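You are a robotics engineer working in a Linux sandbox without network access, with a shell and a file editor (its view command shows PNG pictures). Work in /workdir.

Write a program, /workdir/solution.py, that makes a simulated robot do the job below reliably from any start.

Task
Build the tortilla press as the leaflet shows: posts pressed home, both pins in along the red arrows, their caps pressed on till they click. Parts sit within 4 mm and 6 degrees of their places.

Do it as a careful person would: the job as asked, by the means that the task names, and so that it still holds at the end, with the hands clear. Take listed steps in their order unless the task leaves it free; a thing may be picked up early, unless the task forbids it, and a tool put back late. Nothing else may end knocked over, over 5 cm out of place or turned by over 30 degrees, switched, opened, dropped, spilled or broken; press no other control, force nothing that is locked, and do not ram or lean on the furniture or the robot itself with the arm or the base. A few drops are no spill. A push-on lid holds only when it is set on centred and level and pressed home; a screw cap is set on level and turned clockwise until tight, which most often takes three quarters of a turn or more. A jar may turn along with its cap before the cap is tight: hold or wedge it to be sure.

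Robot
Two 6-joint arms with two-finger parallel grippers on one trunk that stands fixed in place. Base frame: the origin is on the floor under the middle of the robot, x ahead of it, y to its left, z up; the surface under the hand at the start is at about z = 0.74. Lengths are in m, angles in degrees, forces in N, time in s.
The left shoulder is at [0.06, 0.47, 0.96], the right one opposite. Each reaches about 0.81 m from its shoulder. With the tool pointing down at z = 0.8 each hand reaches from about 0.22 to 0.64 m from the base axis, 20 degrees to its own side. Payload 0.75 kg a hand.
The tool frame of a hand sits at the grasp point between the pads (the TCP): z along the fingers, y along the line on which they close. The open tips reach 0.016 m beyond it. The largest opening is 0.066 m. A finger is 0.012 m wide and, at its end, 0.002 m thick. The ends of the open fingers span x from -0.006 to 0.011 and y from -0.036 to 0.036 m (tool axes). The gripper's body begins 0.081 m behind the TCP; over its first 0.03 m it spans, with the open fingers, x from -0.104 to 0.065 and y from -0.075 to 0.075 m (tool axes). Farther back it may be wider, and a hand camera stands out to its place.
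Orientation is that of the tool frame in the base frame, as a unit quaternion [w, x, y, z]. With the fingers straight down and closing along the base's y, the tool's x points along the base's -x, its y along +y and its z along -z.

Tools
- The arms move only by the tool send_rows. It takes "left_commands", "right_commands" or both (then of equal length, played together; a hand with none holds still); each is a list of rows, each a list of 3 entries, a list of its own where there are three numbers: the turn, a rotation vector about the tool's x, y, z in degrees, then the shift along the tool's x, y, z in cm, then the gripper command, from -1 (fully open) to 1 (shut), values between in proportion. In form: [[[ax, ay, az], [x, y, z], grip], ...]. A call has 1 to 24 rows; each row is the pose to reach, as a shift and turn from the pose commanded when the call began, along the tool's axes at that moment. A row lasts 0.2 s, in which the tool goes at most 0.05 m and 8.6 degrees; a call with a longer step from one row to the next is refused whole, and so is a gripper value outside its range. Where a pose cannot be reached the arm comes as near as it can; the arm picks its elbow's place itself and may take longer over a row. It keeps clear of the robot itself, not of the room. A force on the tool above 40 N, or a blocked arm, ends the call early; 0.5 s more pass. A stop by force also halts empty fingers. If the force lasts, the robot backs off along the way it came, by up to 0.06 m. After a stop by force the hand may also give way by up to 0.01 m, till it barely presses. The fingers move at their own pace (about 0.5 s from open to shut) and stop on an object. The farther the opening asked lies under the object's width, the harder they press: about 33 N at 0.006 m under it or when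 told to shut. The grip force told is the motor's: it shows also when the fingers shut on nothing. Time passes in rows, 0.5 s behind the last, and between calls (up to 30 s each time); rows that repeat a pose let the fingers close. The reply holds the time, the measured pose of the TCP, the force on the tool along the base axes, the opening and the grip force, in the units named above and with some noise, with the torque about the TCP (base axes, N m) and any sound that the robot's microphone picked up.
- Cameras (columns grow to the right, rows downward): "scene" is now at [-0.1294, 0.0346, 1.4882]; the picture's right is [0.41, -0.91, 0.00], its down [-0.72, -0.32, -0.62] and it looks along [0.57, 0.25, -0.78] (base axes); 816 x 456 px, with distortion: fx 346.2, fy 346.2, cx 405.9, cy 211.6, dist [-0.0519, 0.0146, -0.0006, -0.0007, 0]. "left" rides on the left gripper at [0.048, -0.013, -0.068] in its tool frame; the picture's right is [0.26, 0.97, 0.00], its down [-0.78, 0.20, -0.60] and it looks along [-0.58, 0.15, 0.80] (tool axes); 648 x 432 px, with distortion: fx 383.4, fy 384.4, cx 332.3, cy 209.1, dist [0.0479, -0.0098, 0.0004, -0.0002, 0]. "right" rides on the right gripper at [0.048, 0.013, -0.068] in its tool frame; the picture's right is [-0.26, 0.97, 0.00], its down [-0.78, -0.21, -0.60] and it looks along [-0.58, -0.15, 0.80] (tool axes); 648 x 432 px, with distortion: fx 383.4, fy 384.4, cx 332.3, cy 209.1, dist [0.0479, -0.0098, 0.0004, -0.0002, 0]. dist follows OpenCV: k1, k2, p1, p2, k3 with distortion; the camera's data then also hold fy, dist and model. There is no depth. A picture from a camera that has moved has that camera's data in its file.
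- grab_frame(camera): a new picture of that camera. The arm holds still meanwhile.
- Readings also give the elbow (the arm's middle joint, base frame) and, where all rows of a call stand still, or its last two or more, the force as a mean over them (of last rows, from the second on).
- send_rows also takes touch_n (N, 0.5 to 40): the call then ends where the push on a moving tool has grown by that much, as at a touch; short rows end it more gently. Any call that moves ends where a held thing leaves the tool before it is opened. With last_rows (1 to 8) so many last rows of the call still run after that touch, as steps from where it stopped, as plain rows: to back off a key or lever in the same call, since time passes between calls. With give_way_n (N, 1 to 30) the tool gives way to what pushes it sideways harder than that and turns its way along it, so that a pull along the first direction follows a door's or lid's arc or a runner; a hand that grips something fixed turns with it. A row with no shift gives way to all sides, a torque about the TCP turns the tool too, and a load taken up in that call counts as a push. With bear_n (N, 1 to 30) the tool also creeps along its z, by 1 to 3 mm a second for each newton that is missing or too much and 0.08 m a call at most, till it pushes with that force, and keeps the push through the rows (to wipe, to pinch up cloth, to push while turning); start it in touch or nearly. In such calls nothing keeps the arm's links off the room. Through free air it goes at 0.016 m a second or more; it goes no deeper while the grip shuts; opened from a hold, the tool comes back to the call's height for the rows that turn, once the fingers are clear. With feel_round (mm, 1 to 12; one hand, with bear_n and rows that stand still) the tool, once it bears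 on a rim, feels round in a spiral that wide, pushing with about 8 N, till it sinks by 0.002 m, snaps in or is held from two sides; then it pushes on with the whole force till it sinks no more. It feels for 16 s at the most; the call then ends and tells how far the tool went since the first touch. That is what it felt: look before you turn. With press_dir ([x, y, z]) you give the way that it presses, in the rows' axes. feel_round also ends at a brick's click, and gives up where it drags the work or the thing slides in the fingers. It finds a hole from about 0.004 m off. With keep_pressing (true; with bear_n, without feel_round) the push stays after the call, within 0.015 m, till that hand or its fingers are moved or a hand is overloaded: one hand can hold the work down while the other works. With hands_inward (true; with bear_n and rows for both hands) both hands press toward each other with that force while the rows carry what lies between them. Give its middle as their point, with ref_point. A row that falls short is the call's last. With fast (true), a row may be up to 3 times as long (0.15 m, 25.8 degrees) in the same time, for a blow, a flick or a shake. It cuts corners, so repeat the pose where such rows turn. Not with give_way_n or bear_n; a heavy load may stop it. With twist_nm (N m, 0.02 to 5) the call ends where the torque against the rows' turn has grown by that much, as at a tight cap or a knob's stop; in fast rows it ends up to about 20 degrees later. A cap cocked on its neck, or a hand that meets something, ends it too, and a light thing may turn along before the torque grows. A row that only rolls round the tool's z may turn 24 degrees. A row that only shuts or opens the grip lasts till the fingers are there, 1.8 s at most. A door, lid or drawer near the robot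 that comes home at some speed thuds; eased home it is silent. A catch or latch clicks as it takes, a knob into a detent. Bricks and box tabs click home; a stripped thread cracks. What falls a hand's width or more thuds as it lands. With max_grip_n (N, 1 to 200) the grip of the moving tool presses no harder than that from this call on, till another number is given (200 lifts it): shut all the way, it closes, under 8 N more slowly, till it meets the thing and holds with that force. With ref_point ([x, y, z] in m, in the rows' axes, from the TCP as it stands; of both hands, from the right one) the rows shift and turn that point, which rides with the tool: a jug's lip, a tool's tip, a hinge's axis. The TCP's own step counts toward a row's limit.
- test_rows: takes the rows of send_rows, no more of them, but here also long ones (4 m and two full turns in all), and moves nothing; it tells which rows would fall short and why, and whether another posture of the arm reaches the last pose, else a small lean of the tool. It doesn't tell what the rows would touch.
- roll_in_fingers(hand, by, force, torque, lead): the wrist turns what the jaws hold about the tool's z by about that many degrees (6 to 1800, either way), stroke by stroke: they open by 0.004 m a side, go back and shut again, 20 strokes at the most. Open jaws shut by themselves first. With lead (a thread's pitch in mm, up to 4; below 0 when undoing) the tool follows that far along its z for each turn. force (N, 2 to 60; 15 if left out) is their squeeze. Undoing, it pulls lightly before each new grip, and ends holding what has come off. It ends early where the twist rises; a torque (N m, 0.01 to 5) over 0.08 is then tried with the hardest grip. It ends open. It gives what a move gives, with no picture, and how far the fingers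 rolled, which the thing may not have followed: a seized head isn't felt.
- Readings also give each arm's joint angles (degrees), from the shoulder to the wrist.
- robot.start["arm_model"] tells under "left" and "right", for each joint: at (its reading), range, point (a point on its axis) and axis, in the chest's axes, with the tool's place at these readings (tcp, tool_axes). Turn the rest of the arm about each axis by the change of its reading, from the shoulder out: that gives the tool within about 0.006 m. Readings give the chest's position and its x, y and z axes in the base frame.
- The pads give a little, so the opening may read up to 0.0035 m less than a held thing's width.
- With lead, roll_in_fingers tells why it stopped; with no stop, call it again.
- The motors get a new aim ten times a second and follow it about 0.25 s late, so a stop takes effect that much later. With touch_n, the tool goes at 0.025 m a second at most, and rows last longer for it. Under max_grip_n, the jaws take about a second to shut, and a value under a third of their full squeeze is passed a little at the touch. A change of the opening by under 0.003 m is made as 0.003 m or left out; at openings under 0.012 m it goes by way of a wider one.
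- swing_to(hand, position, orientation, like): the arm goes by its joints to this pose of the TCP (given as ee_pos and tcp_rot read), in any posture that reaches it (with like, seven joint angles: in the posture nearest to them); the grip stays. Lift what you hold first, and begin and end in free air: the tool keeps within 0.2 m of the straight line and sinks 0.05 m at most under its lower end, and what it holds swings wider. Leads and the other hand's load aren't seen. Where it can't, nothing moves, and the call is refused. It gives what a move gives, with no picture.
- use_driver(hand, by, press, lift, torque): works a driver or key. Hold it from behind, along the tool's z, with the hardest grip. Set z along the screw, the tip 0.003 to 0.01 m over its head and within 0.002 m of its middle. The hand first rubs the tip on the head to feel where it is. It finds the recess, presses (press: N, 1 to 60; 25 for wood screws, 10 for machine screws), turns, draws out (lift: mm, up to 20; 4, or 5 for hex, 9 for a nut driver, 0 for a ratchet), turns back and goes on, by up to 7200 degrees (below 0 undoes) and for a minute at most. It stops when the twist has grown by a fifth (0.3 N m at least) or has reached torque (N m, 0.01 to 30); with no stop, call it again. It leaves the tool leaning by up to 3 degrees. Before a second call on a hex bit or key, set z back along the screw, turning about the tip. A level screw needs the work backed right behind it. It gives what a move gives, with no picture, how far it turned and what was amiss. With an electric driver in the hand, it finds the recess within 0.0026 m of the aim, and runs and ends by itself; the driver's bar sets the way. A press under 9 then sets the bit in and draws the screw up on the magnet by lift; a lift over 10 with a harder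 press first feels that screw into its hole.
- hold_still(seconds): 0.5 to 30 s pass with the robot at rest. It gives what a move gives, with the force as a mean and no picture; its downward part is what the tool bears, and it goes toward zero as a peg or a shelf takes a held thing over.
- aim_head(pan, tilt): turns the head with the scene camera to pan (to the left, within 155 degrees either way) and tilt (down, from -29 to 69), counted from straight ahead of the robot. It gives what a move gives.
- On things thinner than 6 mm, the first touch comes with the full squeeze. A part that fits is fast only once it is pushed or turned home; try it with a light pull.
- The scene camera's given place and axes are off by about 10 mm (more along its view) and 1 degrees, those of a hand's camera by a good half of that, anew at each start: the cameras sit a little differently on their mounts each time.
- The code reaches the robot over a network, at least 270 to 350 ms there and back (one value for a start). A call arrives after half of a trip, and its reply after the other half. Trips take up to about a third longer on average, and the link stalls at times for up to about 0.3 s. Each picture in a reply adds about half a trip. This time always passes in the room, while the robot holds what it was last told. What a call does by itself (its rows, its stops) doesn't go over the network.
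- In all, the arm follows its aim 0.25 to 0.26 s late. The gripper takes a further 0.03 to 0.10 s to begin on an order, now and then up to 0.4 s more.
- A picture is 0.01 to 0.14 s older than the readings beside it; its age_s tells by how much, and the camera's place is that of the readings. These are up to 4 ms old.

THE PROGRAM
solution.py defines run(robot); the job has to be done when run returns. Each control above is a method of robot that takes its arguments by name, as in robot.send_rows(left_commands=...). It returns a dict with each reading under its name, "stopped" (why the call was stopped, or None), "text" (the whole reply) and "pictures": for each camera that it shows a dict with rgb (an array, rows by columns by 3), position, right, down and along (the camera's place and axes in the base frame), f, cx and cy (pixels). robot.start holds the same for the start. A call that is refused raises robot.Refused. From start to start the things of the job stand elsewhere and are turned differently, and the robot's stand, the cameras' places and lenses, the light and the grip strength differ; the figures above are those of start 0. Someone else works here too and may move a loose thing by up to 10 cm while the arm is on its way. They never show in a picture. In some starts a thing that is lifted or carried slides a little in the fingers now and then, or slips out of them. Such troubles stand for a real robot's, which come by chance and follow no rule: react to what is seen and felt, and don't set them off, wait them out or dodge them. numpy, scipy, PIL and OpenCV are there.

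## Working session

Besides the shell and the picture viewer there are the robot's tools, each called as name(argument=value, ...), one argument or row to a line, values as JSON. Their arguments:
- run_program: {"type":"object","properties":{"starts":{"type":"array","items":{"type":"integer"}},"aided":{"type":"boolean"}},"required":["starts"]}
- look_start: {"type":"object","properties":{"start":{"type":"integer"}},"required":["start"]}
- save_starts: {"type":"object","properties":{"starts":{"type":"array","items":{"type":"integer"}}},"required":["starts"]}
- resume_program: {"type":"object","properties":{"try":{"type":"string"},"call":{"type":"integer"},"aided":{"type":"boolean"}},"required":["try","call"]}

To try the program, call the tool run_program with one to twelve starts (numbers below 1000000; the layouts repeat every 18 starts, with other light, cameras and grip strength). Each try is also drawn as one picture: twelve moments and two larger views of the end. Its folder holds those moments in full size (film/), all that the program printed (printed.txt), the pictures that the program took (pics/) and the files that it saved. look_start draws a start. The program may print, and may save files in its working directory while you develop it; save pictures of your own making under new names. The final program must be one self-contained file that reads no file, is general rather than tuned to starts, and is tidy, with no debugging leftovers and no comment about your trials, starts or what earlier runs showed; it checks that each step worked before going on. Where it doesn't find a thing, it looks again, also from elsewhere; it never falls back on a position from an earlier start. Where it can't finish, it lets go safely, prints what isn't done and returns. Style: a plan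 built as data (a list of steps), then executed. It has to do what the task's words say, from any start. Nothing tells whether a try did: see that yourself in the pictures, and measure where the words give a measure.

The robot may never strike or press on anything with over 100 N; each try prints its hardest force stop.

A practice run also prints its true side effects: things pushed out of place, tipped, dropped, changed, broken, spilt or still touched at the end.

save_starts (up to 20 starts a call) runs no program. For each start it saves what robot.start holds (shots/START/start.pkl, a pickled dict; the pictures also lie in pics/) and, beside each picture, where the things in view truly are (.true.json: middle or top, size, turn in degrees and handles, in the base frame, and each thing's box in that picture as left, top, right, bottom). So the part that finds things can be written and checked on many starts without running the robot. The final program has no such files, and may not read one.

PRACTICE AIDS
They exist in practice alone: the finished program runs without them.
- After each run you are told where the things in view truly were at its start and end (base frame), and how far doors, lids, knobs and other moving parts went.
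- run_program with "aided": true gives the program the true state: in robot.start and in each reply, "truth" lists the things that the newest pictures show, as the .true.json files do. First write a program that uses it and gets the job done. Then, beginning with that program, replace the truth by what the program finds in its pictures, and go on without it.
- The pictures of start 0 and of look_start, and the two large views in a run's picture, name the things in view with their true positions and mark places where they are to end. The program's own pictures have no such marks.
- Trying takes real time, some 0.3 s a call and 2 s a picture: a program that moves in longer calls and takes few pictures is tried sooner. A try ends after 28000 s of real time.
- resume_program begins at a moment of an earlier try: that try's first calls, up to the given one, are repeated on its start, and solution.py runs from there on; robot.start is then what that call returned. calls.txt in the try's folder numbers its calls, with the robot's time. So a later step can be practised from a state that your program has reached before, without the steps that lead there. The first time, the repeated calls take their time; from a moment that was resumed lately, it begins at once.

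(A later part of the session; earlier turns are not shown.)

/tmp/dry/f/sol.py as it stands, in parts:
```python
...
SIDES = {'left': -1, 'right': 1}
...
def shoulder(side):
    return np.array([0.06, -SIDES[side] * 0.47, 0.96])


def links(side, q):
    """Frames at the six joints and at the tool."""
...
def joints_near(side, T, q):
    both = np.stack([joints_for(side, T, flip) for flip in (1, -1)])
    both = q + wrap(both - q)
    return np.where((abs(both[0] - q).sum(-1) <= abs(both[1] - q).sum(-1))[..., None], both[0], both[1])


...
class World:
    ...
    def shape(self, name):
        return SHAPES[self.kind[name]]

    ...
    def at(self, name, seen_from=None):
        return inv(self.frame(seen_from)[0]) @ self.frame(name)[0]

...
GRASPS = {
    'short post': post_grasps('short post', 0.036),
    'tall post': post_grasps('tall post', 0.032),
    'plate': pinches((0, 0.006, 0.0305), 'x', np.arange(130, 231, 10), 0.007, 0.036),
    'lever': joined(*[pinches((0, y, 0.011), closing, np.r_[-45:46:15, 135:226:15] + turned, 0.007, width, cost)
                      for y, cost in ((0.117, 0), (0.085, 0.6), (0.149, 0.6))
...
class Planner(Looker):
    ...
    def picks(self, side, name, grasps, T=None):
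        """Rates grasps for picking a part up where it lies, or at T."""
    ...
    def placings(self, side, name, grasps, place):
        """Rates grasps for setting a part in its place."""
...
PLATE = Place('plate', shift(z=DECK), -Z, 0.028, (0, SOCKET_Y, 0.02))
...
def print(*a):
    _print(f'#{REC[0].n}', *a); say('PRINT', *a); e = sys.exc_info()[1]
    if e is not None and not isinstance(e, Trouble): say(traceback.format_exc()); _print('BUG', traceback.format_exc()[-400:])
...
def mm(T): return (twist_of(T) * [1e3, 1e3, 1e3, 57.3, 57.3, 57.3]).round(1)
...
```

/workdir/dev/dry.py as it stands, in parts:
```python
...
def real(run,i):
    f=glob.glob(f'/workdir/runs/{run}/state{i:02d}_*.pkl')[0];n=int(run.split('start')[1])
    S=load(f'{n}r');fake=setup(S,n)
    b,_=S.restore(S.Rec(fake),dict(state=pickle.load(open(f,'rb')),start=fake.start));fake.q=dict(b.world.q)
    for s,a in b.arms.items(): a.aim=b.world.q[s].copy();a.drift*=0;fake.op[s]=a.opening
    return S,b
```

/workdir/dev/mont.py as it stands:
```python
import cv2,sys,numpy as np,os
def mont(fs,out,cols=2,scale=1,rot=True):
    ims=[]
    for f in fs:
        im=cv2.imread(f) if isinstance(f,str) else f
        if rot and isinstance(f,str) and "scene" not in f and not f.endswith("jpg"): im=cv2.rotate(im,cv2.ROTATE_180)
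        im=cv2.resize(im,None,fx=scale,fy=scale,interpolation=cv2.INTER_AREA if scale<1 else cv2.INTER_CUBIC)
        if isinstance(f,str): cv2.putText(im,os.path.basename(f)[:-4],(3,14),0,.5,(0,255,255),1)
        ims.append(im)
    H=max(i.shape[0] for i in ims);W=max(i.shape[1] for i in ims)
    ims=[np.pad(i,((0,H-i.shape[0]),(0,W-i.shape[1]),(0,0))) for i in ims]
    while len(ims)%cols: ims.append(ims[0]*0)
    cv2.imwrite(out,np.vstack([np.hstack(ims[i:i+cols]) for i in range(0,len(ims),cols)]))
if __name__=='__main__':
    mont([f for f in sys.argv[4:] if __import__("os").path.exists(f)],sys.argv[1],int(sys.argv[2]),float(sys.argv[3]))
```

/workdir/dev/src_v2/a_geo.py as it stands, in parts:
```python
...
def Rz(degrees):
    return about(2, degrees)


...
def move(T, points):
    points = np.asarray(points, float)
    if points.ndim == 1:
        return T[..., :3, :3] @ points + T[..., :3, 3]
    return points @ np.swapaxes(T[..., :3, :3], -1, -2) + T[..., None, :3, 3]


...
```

```bash
cd /workdir; cat > dev/plt.py <<'EOF'
import sys;sys.path.insert(0,'/workdir/dev');from dry import *
run=sys.argv[1];S,b=real(run,6);np.set_printoptions(suppress=True,linewidth=250,precision=1)
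def tau(side,q):
    F=S.links(side,q);sh=S.shoulder(side);u=S.move(S.Rz(S.SIDES[side]*q[0]),S.X)
    return np.array([(F[i][:3,3]-sh)@u for i in (2,3,6)])@(8.6,7.75,7.65)
G=S.GRASPS['plate'];print(run,'base',S.mm(b.world.at('base'))[[0,1,5]],'plate',S.mm(b.world.at('plate'))[[0,1,5]])
for side in S.SIDES:
    for what,c,T in (('pick ',b.picks(side,'plate',G),b.world.at('plate')),('place',b.placings(side,'plate',G,S.PLATE),b.world.at('base')@S.PLATE.goal)):
        if np.isfinite(c.costs).any():
            t=np.array([tau(side,S.joints_near(side,T@g,q)) if np.isfinite(k) else np.nan for g,q,k in zip(G.poses,c.postures,c.costs)])
            for r in (0,1): print(' ',side[0],what,r,' '.join(f'{k:4.1f}/{x:4.1f}' if np.isfinite(k) else '    -    ' for k,x in zip(c.costs[r::2],t[r::2])))
EOF
for r in 028_start152 028_start154 026_start108 026_start109 026_start111 026_start112 026_start119 026_start95; do python3 dev/plt.py $r & [ $((++i%2)) = 0 ] && wait; done > /tmp/o.txt; wait; cat /tmp/o.txt; grep -n "def grid" -A3 src/a_geo.py; grep -n "def plate" -A22 src/b_shapes.py
```

```text
028_start154 base [ 421.6  -24.9 -105.2] plate [599.3 223.5 156. ]
  l place 0     -         -         -         -         -         -      3.0/11.7     -         -         -         -    
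  l place 1     -         -         -         -         -         -         -      0.8/11.5     -         -         -    
  r place 0     -         -         -         -      4.8/11.5  1.1/11.3  0.5/11.1     -         -         -         -    
  r place 1     -         -         -         -         -      1.4/11.3  0.5/11.1  0.4/11.0     -         -         -    
028_start152 base [402.7 -52.7 -92.9] plate [553.6 130.4 -88.3]
  l pick  0     -         -         -         -         -         -      1.4/11.5  0.6/11.1  0.6/10.9  0.9/10.6     -    
  l pick  1     -         -         -         -         -         -      1.9/11.6  0.7/11.3  0.7/11.0  0.9/10.7  1.3/10.6
  l place 0     -         -         -         -         -         -         -         -         -         -         -    
  l place 1     -         -         -         -         -         -         -      5.3/11.9     -         -         -    
  r place 0     -         -         -      3.8/11.2  0.6/10.9  0.3/10.6  0.3/10.3     -         -         -         -    
  r place 1     -         -         -         -      0.8/11.0  0.3/10.7  0.3/10.4  0.3/10.2     -         -         -    
026_start109 base [380.7  -5.7 -90.2] plate [340.6 207.8 -68.7]
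  l pick  0  1.2/ 8.8  0.8/ 8.5  0.6/ 8.3  0.3/ 8.0  0.2/ 7.7  0.2/ 7.5  0.2/ 7.3  0.8/ 7.2     -         -         -    
  l pick  1     -      0.8/ 8.6  0.6/ 8.4  0.3/ 8.1  0.2/ 7.8  0.2/ 7.6  0.2/ 7.4  0.4/ 7.3  0.6/ 7.2  0.9/ 7.2     -    
  l place 0     -         -         -         -         -      1.2/11.3  0.4/11.0     -         -         -         -    
  l place 1     -         -         -         -         -      1.7/11.4  0.5/11.1  0.4/10.9     -         -         -    
  r place 0     -         -         -         -      3.2/11.4  0.6/11.1  0.3/10.8     -         -         -         -    
  r place 1     -         -         -         -         -      0.9/11.2  0.3/10.9  0.3/10.7     -         -         -    
026_start108 base [384.7  12.9  96.1] plate [382.3 249.7 -95.1]
  l pick  0  3.5/ 9.7  1.5/ 9.3  1.1/ 8.9  0.7/ 8.5  0.3/ 8.1  0.2/ 7.7  0.2/ 7.3  0.6/ 7.0  0.9/ 6.7     -         -    
  l pick  1     -      1.0/ 9.5  0.6/ 9.1  0.4/ 8.7  0.2/ 8.2  0.2/ 7.8  0.2/ 7.4  0.5/ 7.1  0.9/ 6.8  0.9/ 6.7  1.2/ 6.6
  l place 0     -         -         -      0.4/10.5  0.3/10.7  0.5/11.0  1.5/11.2     -         -         -         -    
  l place 1     -         -      1.4/10.3  0.3/10.5  0.3/10.7  0.4/10.9  1.1/11.1     -         -         -         -    
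  r place 0     -         -         -      0.4/10.8  0.4/11.1  2.0/11.4     -         -         -         -         -    
  r place 1     -         -      1.4/10.5  0.3/10.7  0.4/11.0  1.2/11.3     -         -         -         -         -    
026_start112 base [388.  -46.1 -83.6] plate [399.2 132.6 -83. ]
  l pick  0     -         -      1.0/10.3  0.4/10.0  0.3/ 9.7  0.2/ 9.4  0.3/ 9.1  0.4/ 8.9  0.6/ 8.8  0.9/ 8.7     -    
  l pick  1     -         -      1.2/10.4  0.4/10.1  0.3/ 9.8  0.2/ 9.5  0.3/ 9.2  0.4/ 9.0  0.6/ 8.8  0.9/ 8.7  1.2/ 8.6
  l place 0     -         -         -         -         -         -         -         -         -         -         -    
  l place 1     -         -         -         -         -         -         -      3.1/11.7     -         -         -    
  r place 0     -         -         -         -      0.5/10.8  0.3/10.5  0.3/10.2     -         -         -         -    
  r place 1     -         -         -         -      0.8/11.0  0.3/10.6  0.2/10.3  0.3/10.0     -         -         -    
026_start111 base [396.2   0.3  84.8] plate [424.5 201.5 -83.3]
  l pick  0     -      2.6/10.3  0.8/10.0  0.4/ 9.6  0.3/ 9.2  0.2/ 8.9  0.2/ 8.6  0.4/ 8.3  0.6/ 8.1  0.9/ 8.0     -    
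  l pick  1     -         -      0.9/10.1  0.4/ 9.8  0.3/ 9.4  0.2/ 9.0  0.2/ 8.7  0.4/ 8.4  0.6/ 8.2  0.9/ 8.1  1.2/ 8.0
  l place 0     -         -         -      0.4/10.7  0.4/11.0  1.4/11.3     -         -         -         -         -    
  l place 1     -         -      1.4/10.4  0.3/10.6  0.3/10.9  0.9/11.2     -         -         -         -         -    
  r place 0     -         -         -      0.4/10.9  0.5/11.1  1.5/11.3     -         -         -         -         -    
  r place 1     -         -      1.4/10.7  0.3/10.8  0.4/11.0  1.1/11.2     -         -         -         -         -    
026_start95 base [ 380.8   23.7 -100.4] plate [436.7 284.5 -90.2]
  l pick  0     -      2.8/ 9.9  1.7/ 9.5  1.2/ 9.1  0.7/ 8.7  0.3/ 8.2  0.2/ 7.9  0.4/ 7.5  1.0/ 7.3  0.9/ 7.1     -    
  l pick  1     -      2.6/10.1  0.6/ 9.7  0.4/ 9.3  0.2/ 8.8  0.2/ 8.4  0.2/ 8.0  0.4/ 7.7  0.9/ 7.4  0.9/ 7.2  1.2/ 7.1
  l place 0     -         -         -         -      1.5/11.1  0.3/10.8  0.3/10.4     -         -         -         -    
  l place 1     -         -         -         -      2.4/11.3  0.4/10.9  0.3/10.6  0.3/10.3     -         -         -    
  r place 0     -         -         -         -         -      4.6/11.6  1.2/11.4     -         -         -         -    
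  r place 1     -         -         -         -         -         -      1.6/11.5  0.8/11.3     -         -         -    
026_start119 base [427.7  10.4 -79.7] plate [554.6 229.1 -89.8]
  l pick  0     -         -         -         -      2.7/11.3  0.4/10.9  0.3/10.5  0.4/10.1  0.6/ 9.8  1.0/ 9.6     -    
  l pick  1     -         -         -         -         -      0.5/11.0  0.3/10.6  0.4/10.2  0.6/ 9.9  1.0/ 9.7  1.2/ 9.5
  l place 0     -         -         -         -         -      4.7/11.6  0.9/11.4     -         -         -         -    
  l place 1     -         -         -         -         -         -      1.2/11.4  0.6/11.2     -         -         -    
  r place 0     -         -         -         -         -         -      1.6/11.6     -         -         -         -    
  r place 1     -         -         -         -         -         -      3.2/11.7  0.6/11.4     -         -         -    
114:def grid(*axes):
115-    """Every combination of the given values, as one flat array for each."""
116-    return [a.ravel() for a in np.meshgrid(*axes, indexing='ij')]
150:def plate_shape():
151-    profile = (0.0838, 0), (0.085, 0.0012), (0.085, 0.0188), (0.0838, 0.02)
152-    shape = Shape().loft([rect(w, w, z) for w, z in profile], OAK, 0.003)
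153-    shape.loft([section(0.018, y, 0.02, RIB_TOP) for y in (-0.07, 0.127)], OAK)
154-    return shape.bore(0.018, SOCKET_Y, POST_HOLE['short post'], OAK).done()
155-
156-
157-def lever_shape():
158-    shape = Shape().loft([section(w, y, 0, 0.022) for w, y in ((0.018, -0.015), (0.018, 0.17), (0.012, 0.214))], PINE)
159-    shape.loft([section(w, y, 0, 0.022) for w, y in ((0.012, 0.214), (0.012, 0.2635), (0.007, 0.27))], PINE)
160-    return shape.bore(0.018, 0, 0.011, PINE).done()
161-
162-
163-def knob(x0, x1, bevel0, bevel1):
164-    return [disc(x0, KNOB - bevel0), disc(x0 + bevel0, KNOB), disc(x1 - bevel1, KNOB), disc(x1, KNOB - bevel1)]
165-
166-
167-def pin_shape():
168-    shape = Shape().loft(knob(-HEAD, 0, 0.0016, 0.0006), BLACK)
169-    return shape.loft([disc(0, 0.0049), disc(SHAFT - 0.002, 0.0049), disc(SHAFT, 0.0029)], STEEL).done()
170-
171-
172-def cap_shape():
```

```bash
cd /workdir; cat > dev/top.py <<'EOF'
import sys;sys.path.insert(0,'/workdir/dev');from dry import *
def top(S,b,title=''):
    im=np.full((420,640,3),255,np.uint8);px=lambda p:np.c_[320-p[...,1].ravel()*560,440-p[...,0].ravel()*560].round().astype(np.int32)
    t=b.table;cv2.polylines(im,[px(np.array([[t[0,0],t[0,1]],[t[0,0],t[1,1]],[t[1,0],t[1,1]],[t[1,0],t[0,1]]]))],True,(0,160,0))
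    for T,s in b.fixtures: cv2.polylines(im,[cv2.convexHull(px(S.move(T,s.points)))],True,(150,150,150))
    for n in b.world.kind: cv2.polylines(im,[cv2.convexHull(px(S.move(b.world.at(n),b.world.shape(n).points)))],True,(0,0,200) if n=='plate' else (0,0,0))
    for s in S.SIDES:
        for r in (0.0,.53): cv2.circle(im,tuple(px(S.shoulder(s))[0].tolist()),int(r*560)+2,(200,120,0))
    cv2.putText(im,title,(4,16),0,.5,(0,0,0));return im
if __name__=='__main__':
    run=sys.argv[1];S,b=real(run,int(sys.argv[2]));cv2.imwrite(f'/tmp/top_{run}.png',top(S,b,run))
EOF
for r in 028_start152 028_start154 026_start119 026_start111; do python3 dev/top.py $r 6; done; python3 dev/mont.py /tmp/m.png 2 1 /tmp/top_028_start152.png /tmp/top_028_start154.png /tmp/top_026_start119.png /tmp/top_026_start111.png; dev/sh 028_start154 289 335 170 | grep -v "left  \|right \(base\|short\|tall\)" | head -90
```

```text
#289 < inspect out 0.2 aside 0.1 deg 0.2 [0.1 0.1 0.2 -0.1 -0.1 -0. ] 
#289 ======== 6 plate t=566.6 cpu=56
#289 > begin plate[0. 0. 34.]
#289 > take_stock
#289 < route left 1 [0. -40. 122. 0. 98. 0.] 
#290 < route right 1 [0. -40. 122. 0. 98. 0.] 
#292 > centre_base 9
#292 > lift_and_centre plate plate[0. 0. 34.]
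#292 < picks left plate inf n 0 
#292 < placings left plate 0.8 n 2 
#292 < picks right plate inf n 0 
#292 < placings right plate 0.4 n 6 
#292 < placings left plate 0.5 n 3 
#292 < placings right plate 0.6 n 5 
#292 > pick_for (plate) {left right}
#292 < picks left plate inf n 0 
#292 < picks right plate inf n 0 
#292 > draw_in plate
#292 < picks left plate inf n 0 
#292 < picks left plate inf n 0 
#292 < picks left plate inf n 0 
#292 < picks left plate inf n 0 
#292 < picks left plate inf n 0 
#292 < picks left plate inf n 0 
#292 < picks left plate inf n 0 
#292 < picks left plate 0.6 n 15 
#292 < picks left plate 0.7 n 15 
#292 < picks left plate 0.2 n 18 
#292 < picks left plate 0.2 n 19 
#292 < picks left plate 0.9 n 13 
#292 < picks left plate 0.3 n 18 
#292 < picks left plate 0.2 n 19 
#292 < picks left plate 1.4 n 12 
#292 < picks left plate 0.5 n 17 
#292 < picks left plate 2.0 n 8 
#292 < picks left plate inf n 0 
#292 < picks left plate inf n 0 
#292 < picks left plate inf n 0 
#292 < picks left plate inf n 0 
#292 < picks left plate inf n 0 
#292 < picks left plate inf n 0 
#292 < picks left plate inf n 0 
#292 < picks left plate inf n 0 
#292 < picks left plate inf n 0 
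#292 < picks left plate inf n 0 
#292 < picks left plate inf n 0 
#292 < picks left plate inf n 0 
#292 < picks left plate inf n 0 
#292 < picks left plate inf n 0 
#292 < picks left plate inf n 0 
#292 < picks left plate inf n 0 
#293 < route left 1 [33. 38. 85. -36. 32. -120.] 
#294 > confirm left plate
#298 < settle 1.33 
#303 > centre_base 1
#303 < best_slide 0.5507 
#303 < best_slide 0.5507 
#303 > slide_base [..] left G[-29. 109. 63. -100. 101. 42.] [55. 50. 61. -44. 40. 67.]
#303 > stand_aside right
#303 > close_on left base G[-29. 109. 63. -100. 101. 42.] [55. 50. 61. -44. 40. 67.]
#304 < route left 2 [55. 50. 61. -44. 40. 67.] 
#306 > confirm left base
#308 > confirm left base
#310 < settle 0.57 
#313 < push [0. 0. 0.] left p [535.4 25.3 798.8] F [0.4, -0.2, -0.2] op 0.0187 
#313 > back_off left 0.03
#317 > take_stock
#317 < route left 1 [0. -40. 122. 0. 98. 0.] 
#319 > offer (plate) plate[0. 0. 34.] (left right)
#319 > bring (plate) plate[0. 0. 34.] (left right)
#319 < placings left plate 0.5 n 3 
#319 < placings right plate 0.7 n 3 
#319 > pick_for (plate) {left right}
#319 < picks left plate 0.2 n 19 
#319 < picks right plate inf n 0 
#319 > pick left plate G[-0. 7. 40. -116. 116. 20.] [479. 214. 740. -0. -0. 136.] [23. 40. 74. 19. 74. -118.]
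#319 > close_on left plate G[-0. 7. 40. -116. 116. 20.] [23. 40. 74. 19. 74. -118.]
#320 < route left 1 [23. 40. 74. 19. 74. -118.] 
#321 > confirm left plate
#323 > confirm left plate
#326 < settle 1.09 
#327 < hold left p [473. 208.8 780.1] F [4.3, -3.0, -0.5] op 0.0359 off [0.3 -0. -0.8 -0. 0.2 0. ] 
#329 < placings left plate 0.4 n 1 
#329 < route left 3 [57. 47. 53. -17. 69. 58.] 
#333 < inspect out 85.7 aside 2.3 deg 1.2 [-0.5 2.2 84.6 0.6 -1. 0.2] 
#335 < route right 1 [30. 58. 30. 28. 71. -155.] 
```

View /tmp/m.png

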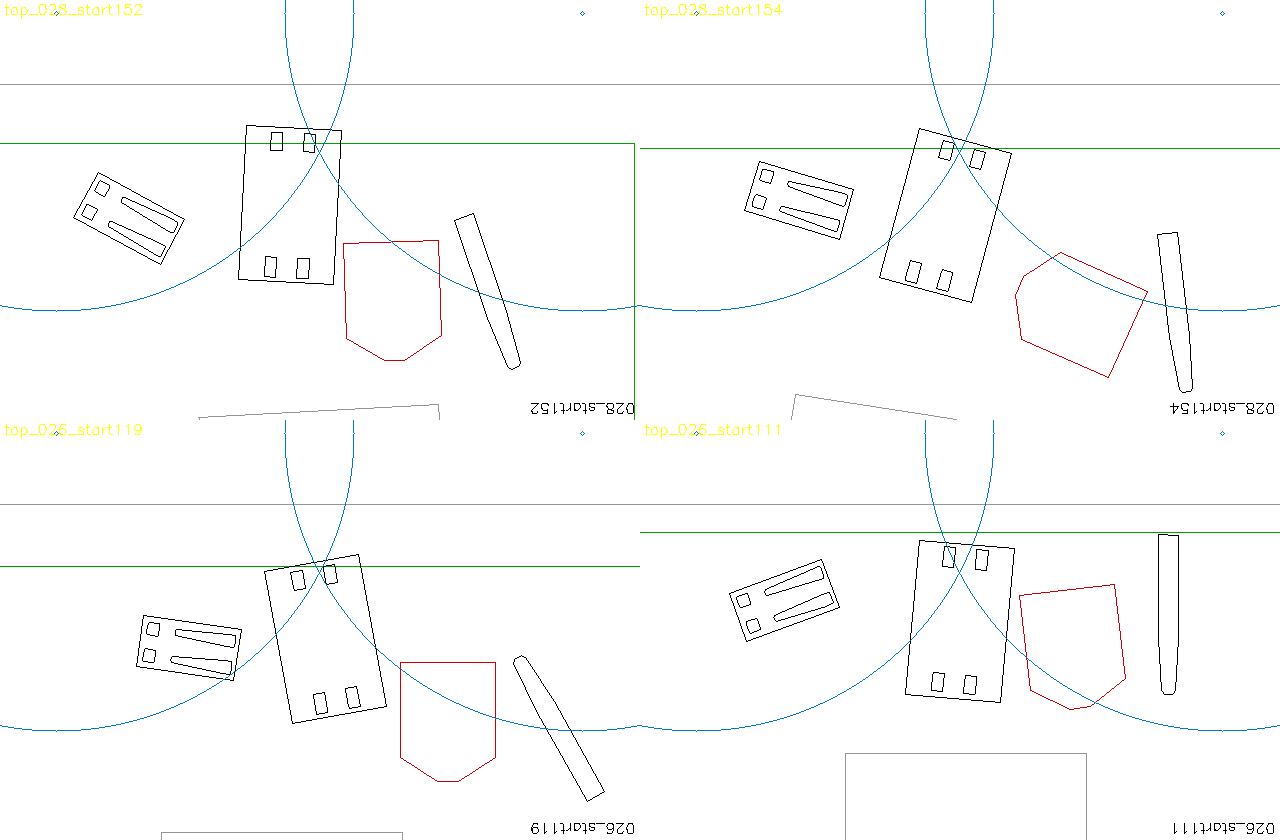

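```bash
cd /workdir; cat runs/027_start154/printed.txt | cut -c1-200; cat runs/027_start152/printed.txt | cut -c1-200; ls runs/027_start154 runs/027_start154/pics | head -40; wc -l runs/027_start154/calls.txt; sed -n '275,345p' runs/027_start154/calls.txt | cut -c1-160; cat src/f_world.py
```

```text
first tall post: the tall post slipped out of the right hand
second tall post: the tall post is not where it was
plate: the plate did not come along
plate: the arm did not get to its posture: stopped in row 6 (left hand): the arm was blocked; the commanded pose is now the measured one
plate: the plate slipped out of the left hand
plate: the arm did not get to its posture: stopped in row 5 (left hand): the arm was blocked; the commanded pose is now the measured one
plate: the arm did not get to its posture: stopped in row 8 (left hand): the arm was blocked; the commanded pose is now the measured one
plate: the arm did not get to its posture: stopped in row 8 (left hand): the arm was blocked; the commanded pose is now the measured one
plate: the arm did not get to its posture: stopped in row 7 (left hand): the arm was blocked; the commanded pose is now the measured one
clear the left hand: the arm did not get to its posture: stopped in row 4 (left hand): the arm was blocked; the commanded pose is now the measured one
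clear the left hand: the arm did not get to its posture: stopped in row 7 (left hand): the arm was blocked; the commanded pose is now the measured one
clear the left hand: the arm did not get to its posture: stopped in row 8 (left hand): the arm was blocked; the commanded pose is now the measured one
clear the left hand: the arm did not get to its posture: stopped in row 7 (left hand): the force on the tool passed its limit at 40 N (the readings are from after the stop); the commanded pose is now 
Not done: plate, plate pin, plate cap, lever, lever pin, lever cap, look the press over
plate: a pose is out of reach
plate: there is no clear way for the arm
plate: there is no clear way for the arm
plate: the arm did not get to its posture: stopped in row 8 (left hand): the arm was blocked; the commanded pose is now the measured one
plate: the arm did not get to its posture: stopped in row 8 (left hand): the arm was blocked; the commanded pose is now the measured one
plate: the arm did not get to its posture: stopped in row 9 (left hand): the arm was blocked; the commanded pose is now the measured one
plate: the arm did not get to its posture: stopped in row 9 (left hand): the force on the tool passed its limit at 40 N (the readings are from after the stop); the commanded pose is now the measured o
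clear the left hand: the arm did not get to its posture: stopped in row 9 (left hand): the force on the tool passed its limit at 40 N (the readings are from after the stop); the commanded pose is now 
clear the left hand: the arm did not get to its posture: stopped in row 8 (left hand): the force on the tool passed its limit at 40 N (the readings are from after the stop); the commanded pose is now 
clear the left hand: the arm did not get to its posture: stopped in row 9 (left hand): the force on the tool passed its limit at 40 N (the readings are from after the stop); the commanded pose is now 
clear the left hand: the arm did not get to its posture: stopped in row 9 (left hand): the arm was blocked; the commanded pose is now the measured one
clear the left hand: the arm did not get to its posture: stopped in row 9 (left hand): the arm was blocked; the commanded pose is now the measured one
clear the left hand: the arm did not get to its posture: stopped in row 10 (left hand): the arm was blocked; the commanded pose is now the measured one
clear the left hand: the arm did not get to its posture: stopped in row 9 (left hand): the arm was blocked; the commanded pose is now the measured one
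Not done: plate, plate pin, plate cap, lever, lever pin, lever cap, look the press over
runs/027_start154:
calls.txt
film
film.png
pics
printed.txt
solution.py

runs/027_start154/pics:
000_left.json
000_left.png
000_right.json
000_right.png
000_scene.json
000_scene.png
005_scene.json
005_scene.png
008_left.json
008_left.png
010_left.json
010_left.png
013_left.json
013_left.png
017_right.json
017_right.png
019_right.json
019_right.png
022_right.json
022_right.png
025_scene.json
025_scene.png
029_right.json
029_right.png
031_right.json
031_right.png
042_right.json
042_right.png
045_scene.json
045_scene.png
046_scene.json
378 runs/027_start154/calls.txt
275 569.5 s swing_to
276 569.9 s grab_frame
277 570.4 s grab_frame
278 573.0 s send_rows
279 574.9 s send_rows
280 576.8 s send_rows
281 577.3 s grab_frame
282 577.9 s grab_frame
283 580.5 s send_rows
284 582.4 s send_rows
285 584.4 s send_rows
286 586.8 s send_rows
287 587.2 s grab_frame
288 587.8 s grab_frame
289 590.7 s send_rows
290 592.8 s send_rows
291 594.9 s send_rows
292 597.0 s send_rows
293 599.1 s send_rows
294 601.3 s send_rows
295 603.0 s send_rows
296 605.6 s send_rows
297 607.8 s send_rows
298 608.3 s grab_frame
299 608.9 s grab_frame
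300 612.2 s swing_to
301 615.1 s swing_to
302 615.4 s grab_frame
303 618.9 s send_rows
304 621.6 s swing_to
305 621.9 s grab_frame
306 624.0 s send_rows
307 626.5 s send_rows
308 628.3 s send_rows
309 630.2 s send_rows
310 635.3 s send_rows
311 638.0 s send_rows
312 639.7 s send_rows
313 640.1 s grab_frame
314 645.3 s swing_to
315 645.7 s grab_frame
316 650.0 s send_rows
317 652.7 s swing_to
318 653.1 s grab_frame
319 655.1 s send_rows
320 657.6 s send_rows
321 659.5 s send_rows
322 664.7 s send_rows
323 667.6 s send_rows
324 669.3 s send_rows
325 669.6 s grab_frame
326 674.2 s send_rows
327 676.6 s swing_to
328 678.2 s swing_to
329 678.6 s grab_frame
330 681.6 s send_rows
331 682.0 s grab_frame
332 684.7 s send_rows
333 686.4 s send_rows
334 689.2 s send_rows
335 689.8 s grab_frame
336 692.4 s send_rows
337 692.7 s grab_frame
338 695.9 s send_rows
339 698.9 s swing_to
340 699.5 s grab_frame
341 703.2 s send_rows
342 706.3 s swing_to
343 706.7 s grab_frame
344 709.7 s send_rows
345 710.1 s grab_frame
from e_find import *

# ---------------------------------------------------------------- what is where

FLEX = spread(0.8, 0.2)
EDGE_NOISE = spread(0.15, 0.15)


class World:
    """A Kalman filter over the arms' joint errors, the cameras' mounts and the poses of the things.

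    Everything is a frame on a parent: the room (None), a hand, the head or another thing.
    A part that sits in a hole or socket has its slack noted: how far it can shift there."""

    def __init__(self):
        self.slots, self.local, self.parent, self.kind, self.slack = {}, {}, {}, {}, {}
        self.cov = np.zeros((0, 0))
        self.q, self.offsets, self.head = {}, {}, np.eye(4)
        for side in SIDES:
            self._slot(side + ' joints', np.diag(np.radians([1.2, 0.8, 0.8, 2.5, 2.5, 2.5]) ** 2))
            self.offsets[side] = np.zeros(6)
            self.put(side, np.eye(4), FLEX)

    def _slot(self, name, cov):
        if name not in self.slots:
            self.slots[name] = slice(len(self.cov), len(self.cov) + 6)
            self.cov = np.pad(self.cov, (0, 6))
        i = self.slots[name]
        self.cov[i], self.cov[:, i] = 0, 0
        self.cov[i, i] = cov

    def put(self, name, T, cov, parent=None, kind=None):
        self._slot(name, cov)
        self.local[name], self.parent[name] = T, parent
        self.slack.pop(name, None)
        if kind:
            self.kind[name] = kind

    def forget(self, name):
        self.attach(name, None)
        self.kind.pop(name, None)
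        self.slack.pop(name, None)

    def riders(self, name):
        return [other for other in self.kind if self.parent[other] == name]

    def reframe(self, name, S):
        """Describes a symmetric thing by another of its equivalent frames."""
        F = np.eye(len(self.cov))
        F[self.slots[name], self.slots[name]] = adjoint(inv(S))
        self.cov, self.local[name] = F @ self.cov @ F.T, self.local[name] @ S

    def shape(self, name):
        return SHAPES[self.kind[name]]

    def whole(self, name, kind):
        """The shape of a thing with all that rides on it."""
        riders = [(self.local[rider], self.shape(rider)) for rider in self.riders(name)]
        return combined([(np.eye(4), SHAPES[kind])] + riders) if riders else SHAPES[kind]

    def read(self, side, q):
        """Takes an arm's joint readings; what was known of its flex fades as it moves."""
        i, keep = self.slots[side], np.exp(-norm(q - self.q.get(side, q)) / 60)
        self.cov[i] *= keep
        self.cov[:, i] *= keep
        self.cov[i, i] += (1 - keep ** 2) * FLEX
        self.local[side], self.q[side] = twist(keep * twist_of(self.local[side])), q

    def frame(self, name):
        """A frame's pose in the room, and how it depends on the filter's state."""
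        J = np.zeros((6, len(self.cov)))
        if name is None or name == 'head':
            return self.head if name else np.eye(4), J
        if name in SIDES:
            q = self.q[name] + self.offsets[name]
            T, J[:, self.slots[name + ' joints']] = tool_at(name, q), jacobian(name, q)
        else:
            T, J = self.frame(self.parent[name])
        J = adjoint(inv(self.local[name])) @ J
        J[:, self.slots[name]] += np.eye(6)
        return T @ self.local[name], J

    def at(self, name, seen_from=None):
        return inv(self.frame(seen_from)[0]) @ self.frame(name)[0]

    def relative(self, name, seen_from):
        (A, Ja), (B, Jb) = self.frame(seen_from), self.frame(name)
        T = inv(A) @ B
        return T, Jb - adjoint(inv(T)) @ Ja

    def doubt(self, name, seen_from=None):
        J = self.relative(name, seen_from)[1]
        return J @ self.cov @ J.T

    def attach(self, name, parent):
        T, J = self.relative(name, parent)
        F = np.eye(len(self.cov))
        F[self.slots[name]] = J
        self.cov = F @ self.cov @ F.T
        self.local[name], self.parent[name] = T, parent

    def loosen(self, name, cov):
        self.cov[self.slots[name], self.slots[name]] += cov

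    def learn(self, name, seen_from, T, info, pull=np.zeros(6), noise=np.zeros((6, 6))):
        """Takes in that a frame lies at T from another, with the given information matrix."""
        expected, J = self.relative(name, seen_from)
        soften = inv(np.eye(6) + info @ noise)
        pull, info = soften @ (info @ twist_of(inv(expected) @ T) + pull), soften @ info
        gain = self.cov @ J.T @ inv(np.eye(6) + info @ J @ self.cov @ J.T)
        step = gain @ pull
        self.cov -= gain @ info @ J @ self.cov
        self.cov = (self.cov + self.cov.T) / 2
        for side in SIDES:
            self.offsets[side] = self.offsets[side] + np.degrees(step[self.slots[side + ' joints']])
        for key in self.local:
            self.local[key] = self.local[key] @ twist(step[self.slots[key]])

    def held(self, side):
        return next(iter(self.riders(side)), None)

    def empty_hands(self):
        return [side for side in SIDES if not self.held(side)]

    def joints(self, side):
        return self.q[side] + self.offsets[side]


def level(T, mm, degrees, up_mm=0.0, tilt=0.0, pivot=(0, 0, 0)):
    """Covariance, in its own axes, of a thing at T that may have slid and turned on a level surface."""
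    A = adjoint(pose(T[:3, :3].T, pivot))
    return A @ spread(np.array([mm, mm, up_mm]), np.array([tilt, tilt, degrees])) @ A.T
```

```bash
cd /workdir; python3 - <<'EOF'
import cv2,numpy as np,glob
fs=[f for f in sorted(glob.glob('runs/027_start154/pics/*.png')) if 298<=int(f.split('/')[-1][:3])<=345]
print([f.split('/')[-1] for f in fs])
ims=[]
for f in fs[:15]:
    im=cv2.imread(f);im=cv2.resize(im,(486,300));cv2.putText(im,f.split('/')[-1][:-4],(4,18),0,.6,(0,255,255),2);ims.append(im)
while len(ims)%3: ims.append(ims[0]*0)
cv2.imwrite('/tmp/m.png',np.vstack([np.hstack(ims[i:i+3]) for i in range(0,len(ims),3)]))
EOF
```

```text
['298_right.png', '301_left.png', '303_left.png', '309_left.png', '313_left.png', '317_right.png', '318_left.png', '323_right.png', '324_left.png', '329_right.png', '330_left.png', '341_right.png', '342_left.png', '345_scene.png']
```

View /tmp/m.png

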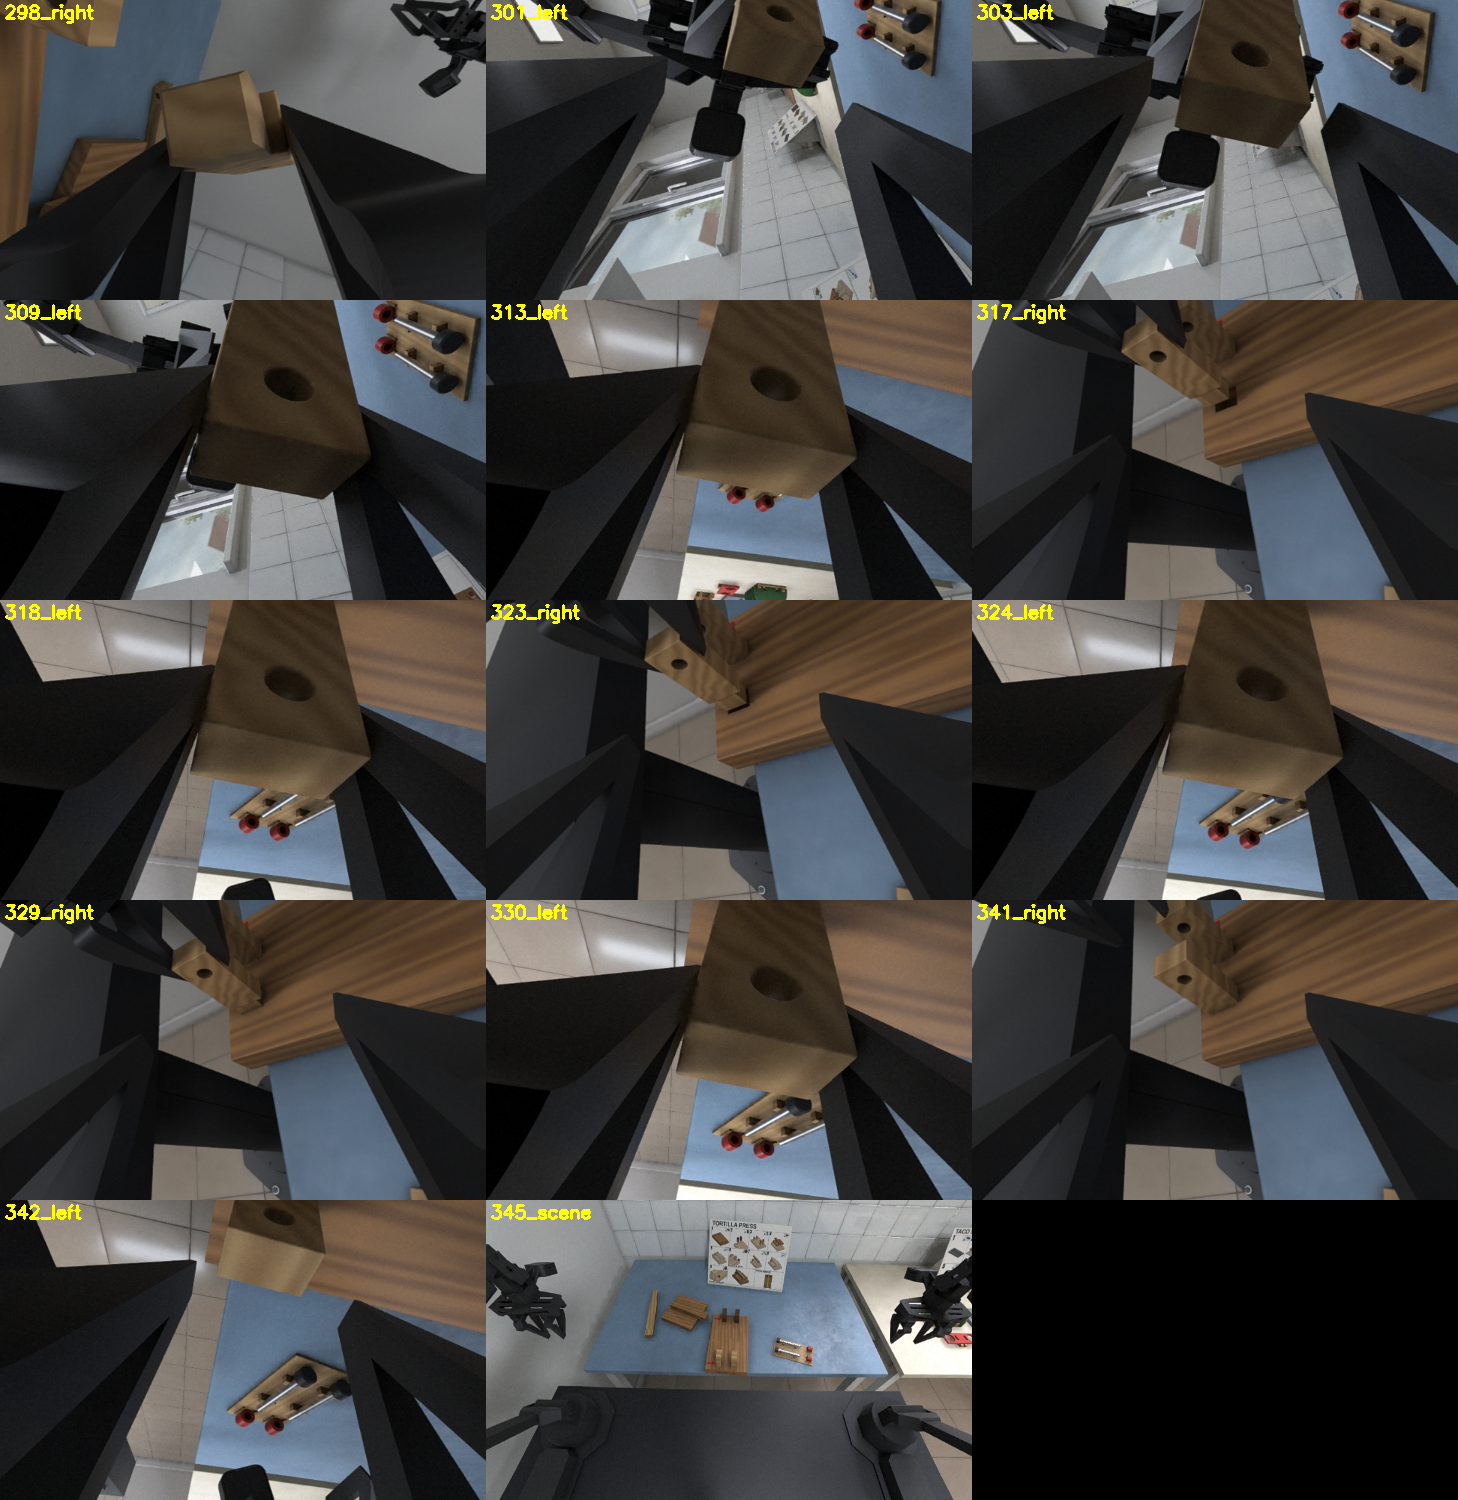

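```bash
cd /workdir; tail -34 runs/027_start154/calls.txt | tr '\n' ';'; python3 - <<'EOF'
import cv2,numpy as np,glob
fs=[f for f in sorted(glob.glob('runs/027_start154/pics/*.png')) if 345<=int(f.split('/')[-1][:3])]
print([f.split('/')[-1] for f in fs])
ims=[]
for f in fs[:15]:
    im=cv2.imread(f);im=cv2.resize(im,(486,300));cv2.putText(im,f.split('/')[-1][:-4],(4,18),0,.6,(0,255,255),2);ims.append(im)
while len(ims)%3: ims.append(ims[0]*0)
cv2.imwrite('/tmp/m.png',np.vstack([np.hstack(ims[i:i+3]) for i in range(0,len(ims),3)]))
EOF
```

```text
345 710.1 s grab_frame;346 712.8 s send_rows;347 714.9 s send_rows;348 716.8 s send_rows;349 719.0 s send_rows;350 721.4 s send_rows;351 721.9 s grab_frame;352 724.4 s send_rows;353 724.7 s grab_frame;354 727.7 s send_rows;355 728.2 s grab_frame;356 731.3 s send_rows;357 731.7 s grab_frame;358 734.7 s send_rows;359 737.1 s send_rows;360 738.3 s swing_to;361 740.0 s send_rows;362 742.6 s send_rows;363 745.4 s send_rows;364 748.1 s send_rows;365 750.8 s send_rows;366 751.9 s swing_to;367 757.6 s send_rows;368 760.9 s send_rows;369 762.8 s send_rows;370 763.2 s grab_frame;371 766.5 s send_rows;372 768.8 s send_rows;373 771.0 s send_rows;374 773.2 s send_rows;375 775.8 s send_rows;376 777.9 s send_rows;377 778.3 s grab_frame;378 781.6 s swing_to;['345_scene.png', '348_left.png', '356_left.png', '358_scene.png', '361_left.png', '368_left.png', '372_left.png', '375_left.png', '379_left.png', '381_scene.png', '384_scene.png', '387_left.png', '389_left.png', '395_left.png', '397_scene.png', '399_scene.png', '401_scene.png', '414_left.png', '422_left.png']
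```

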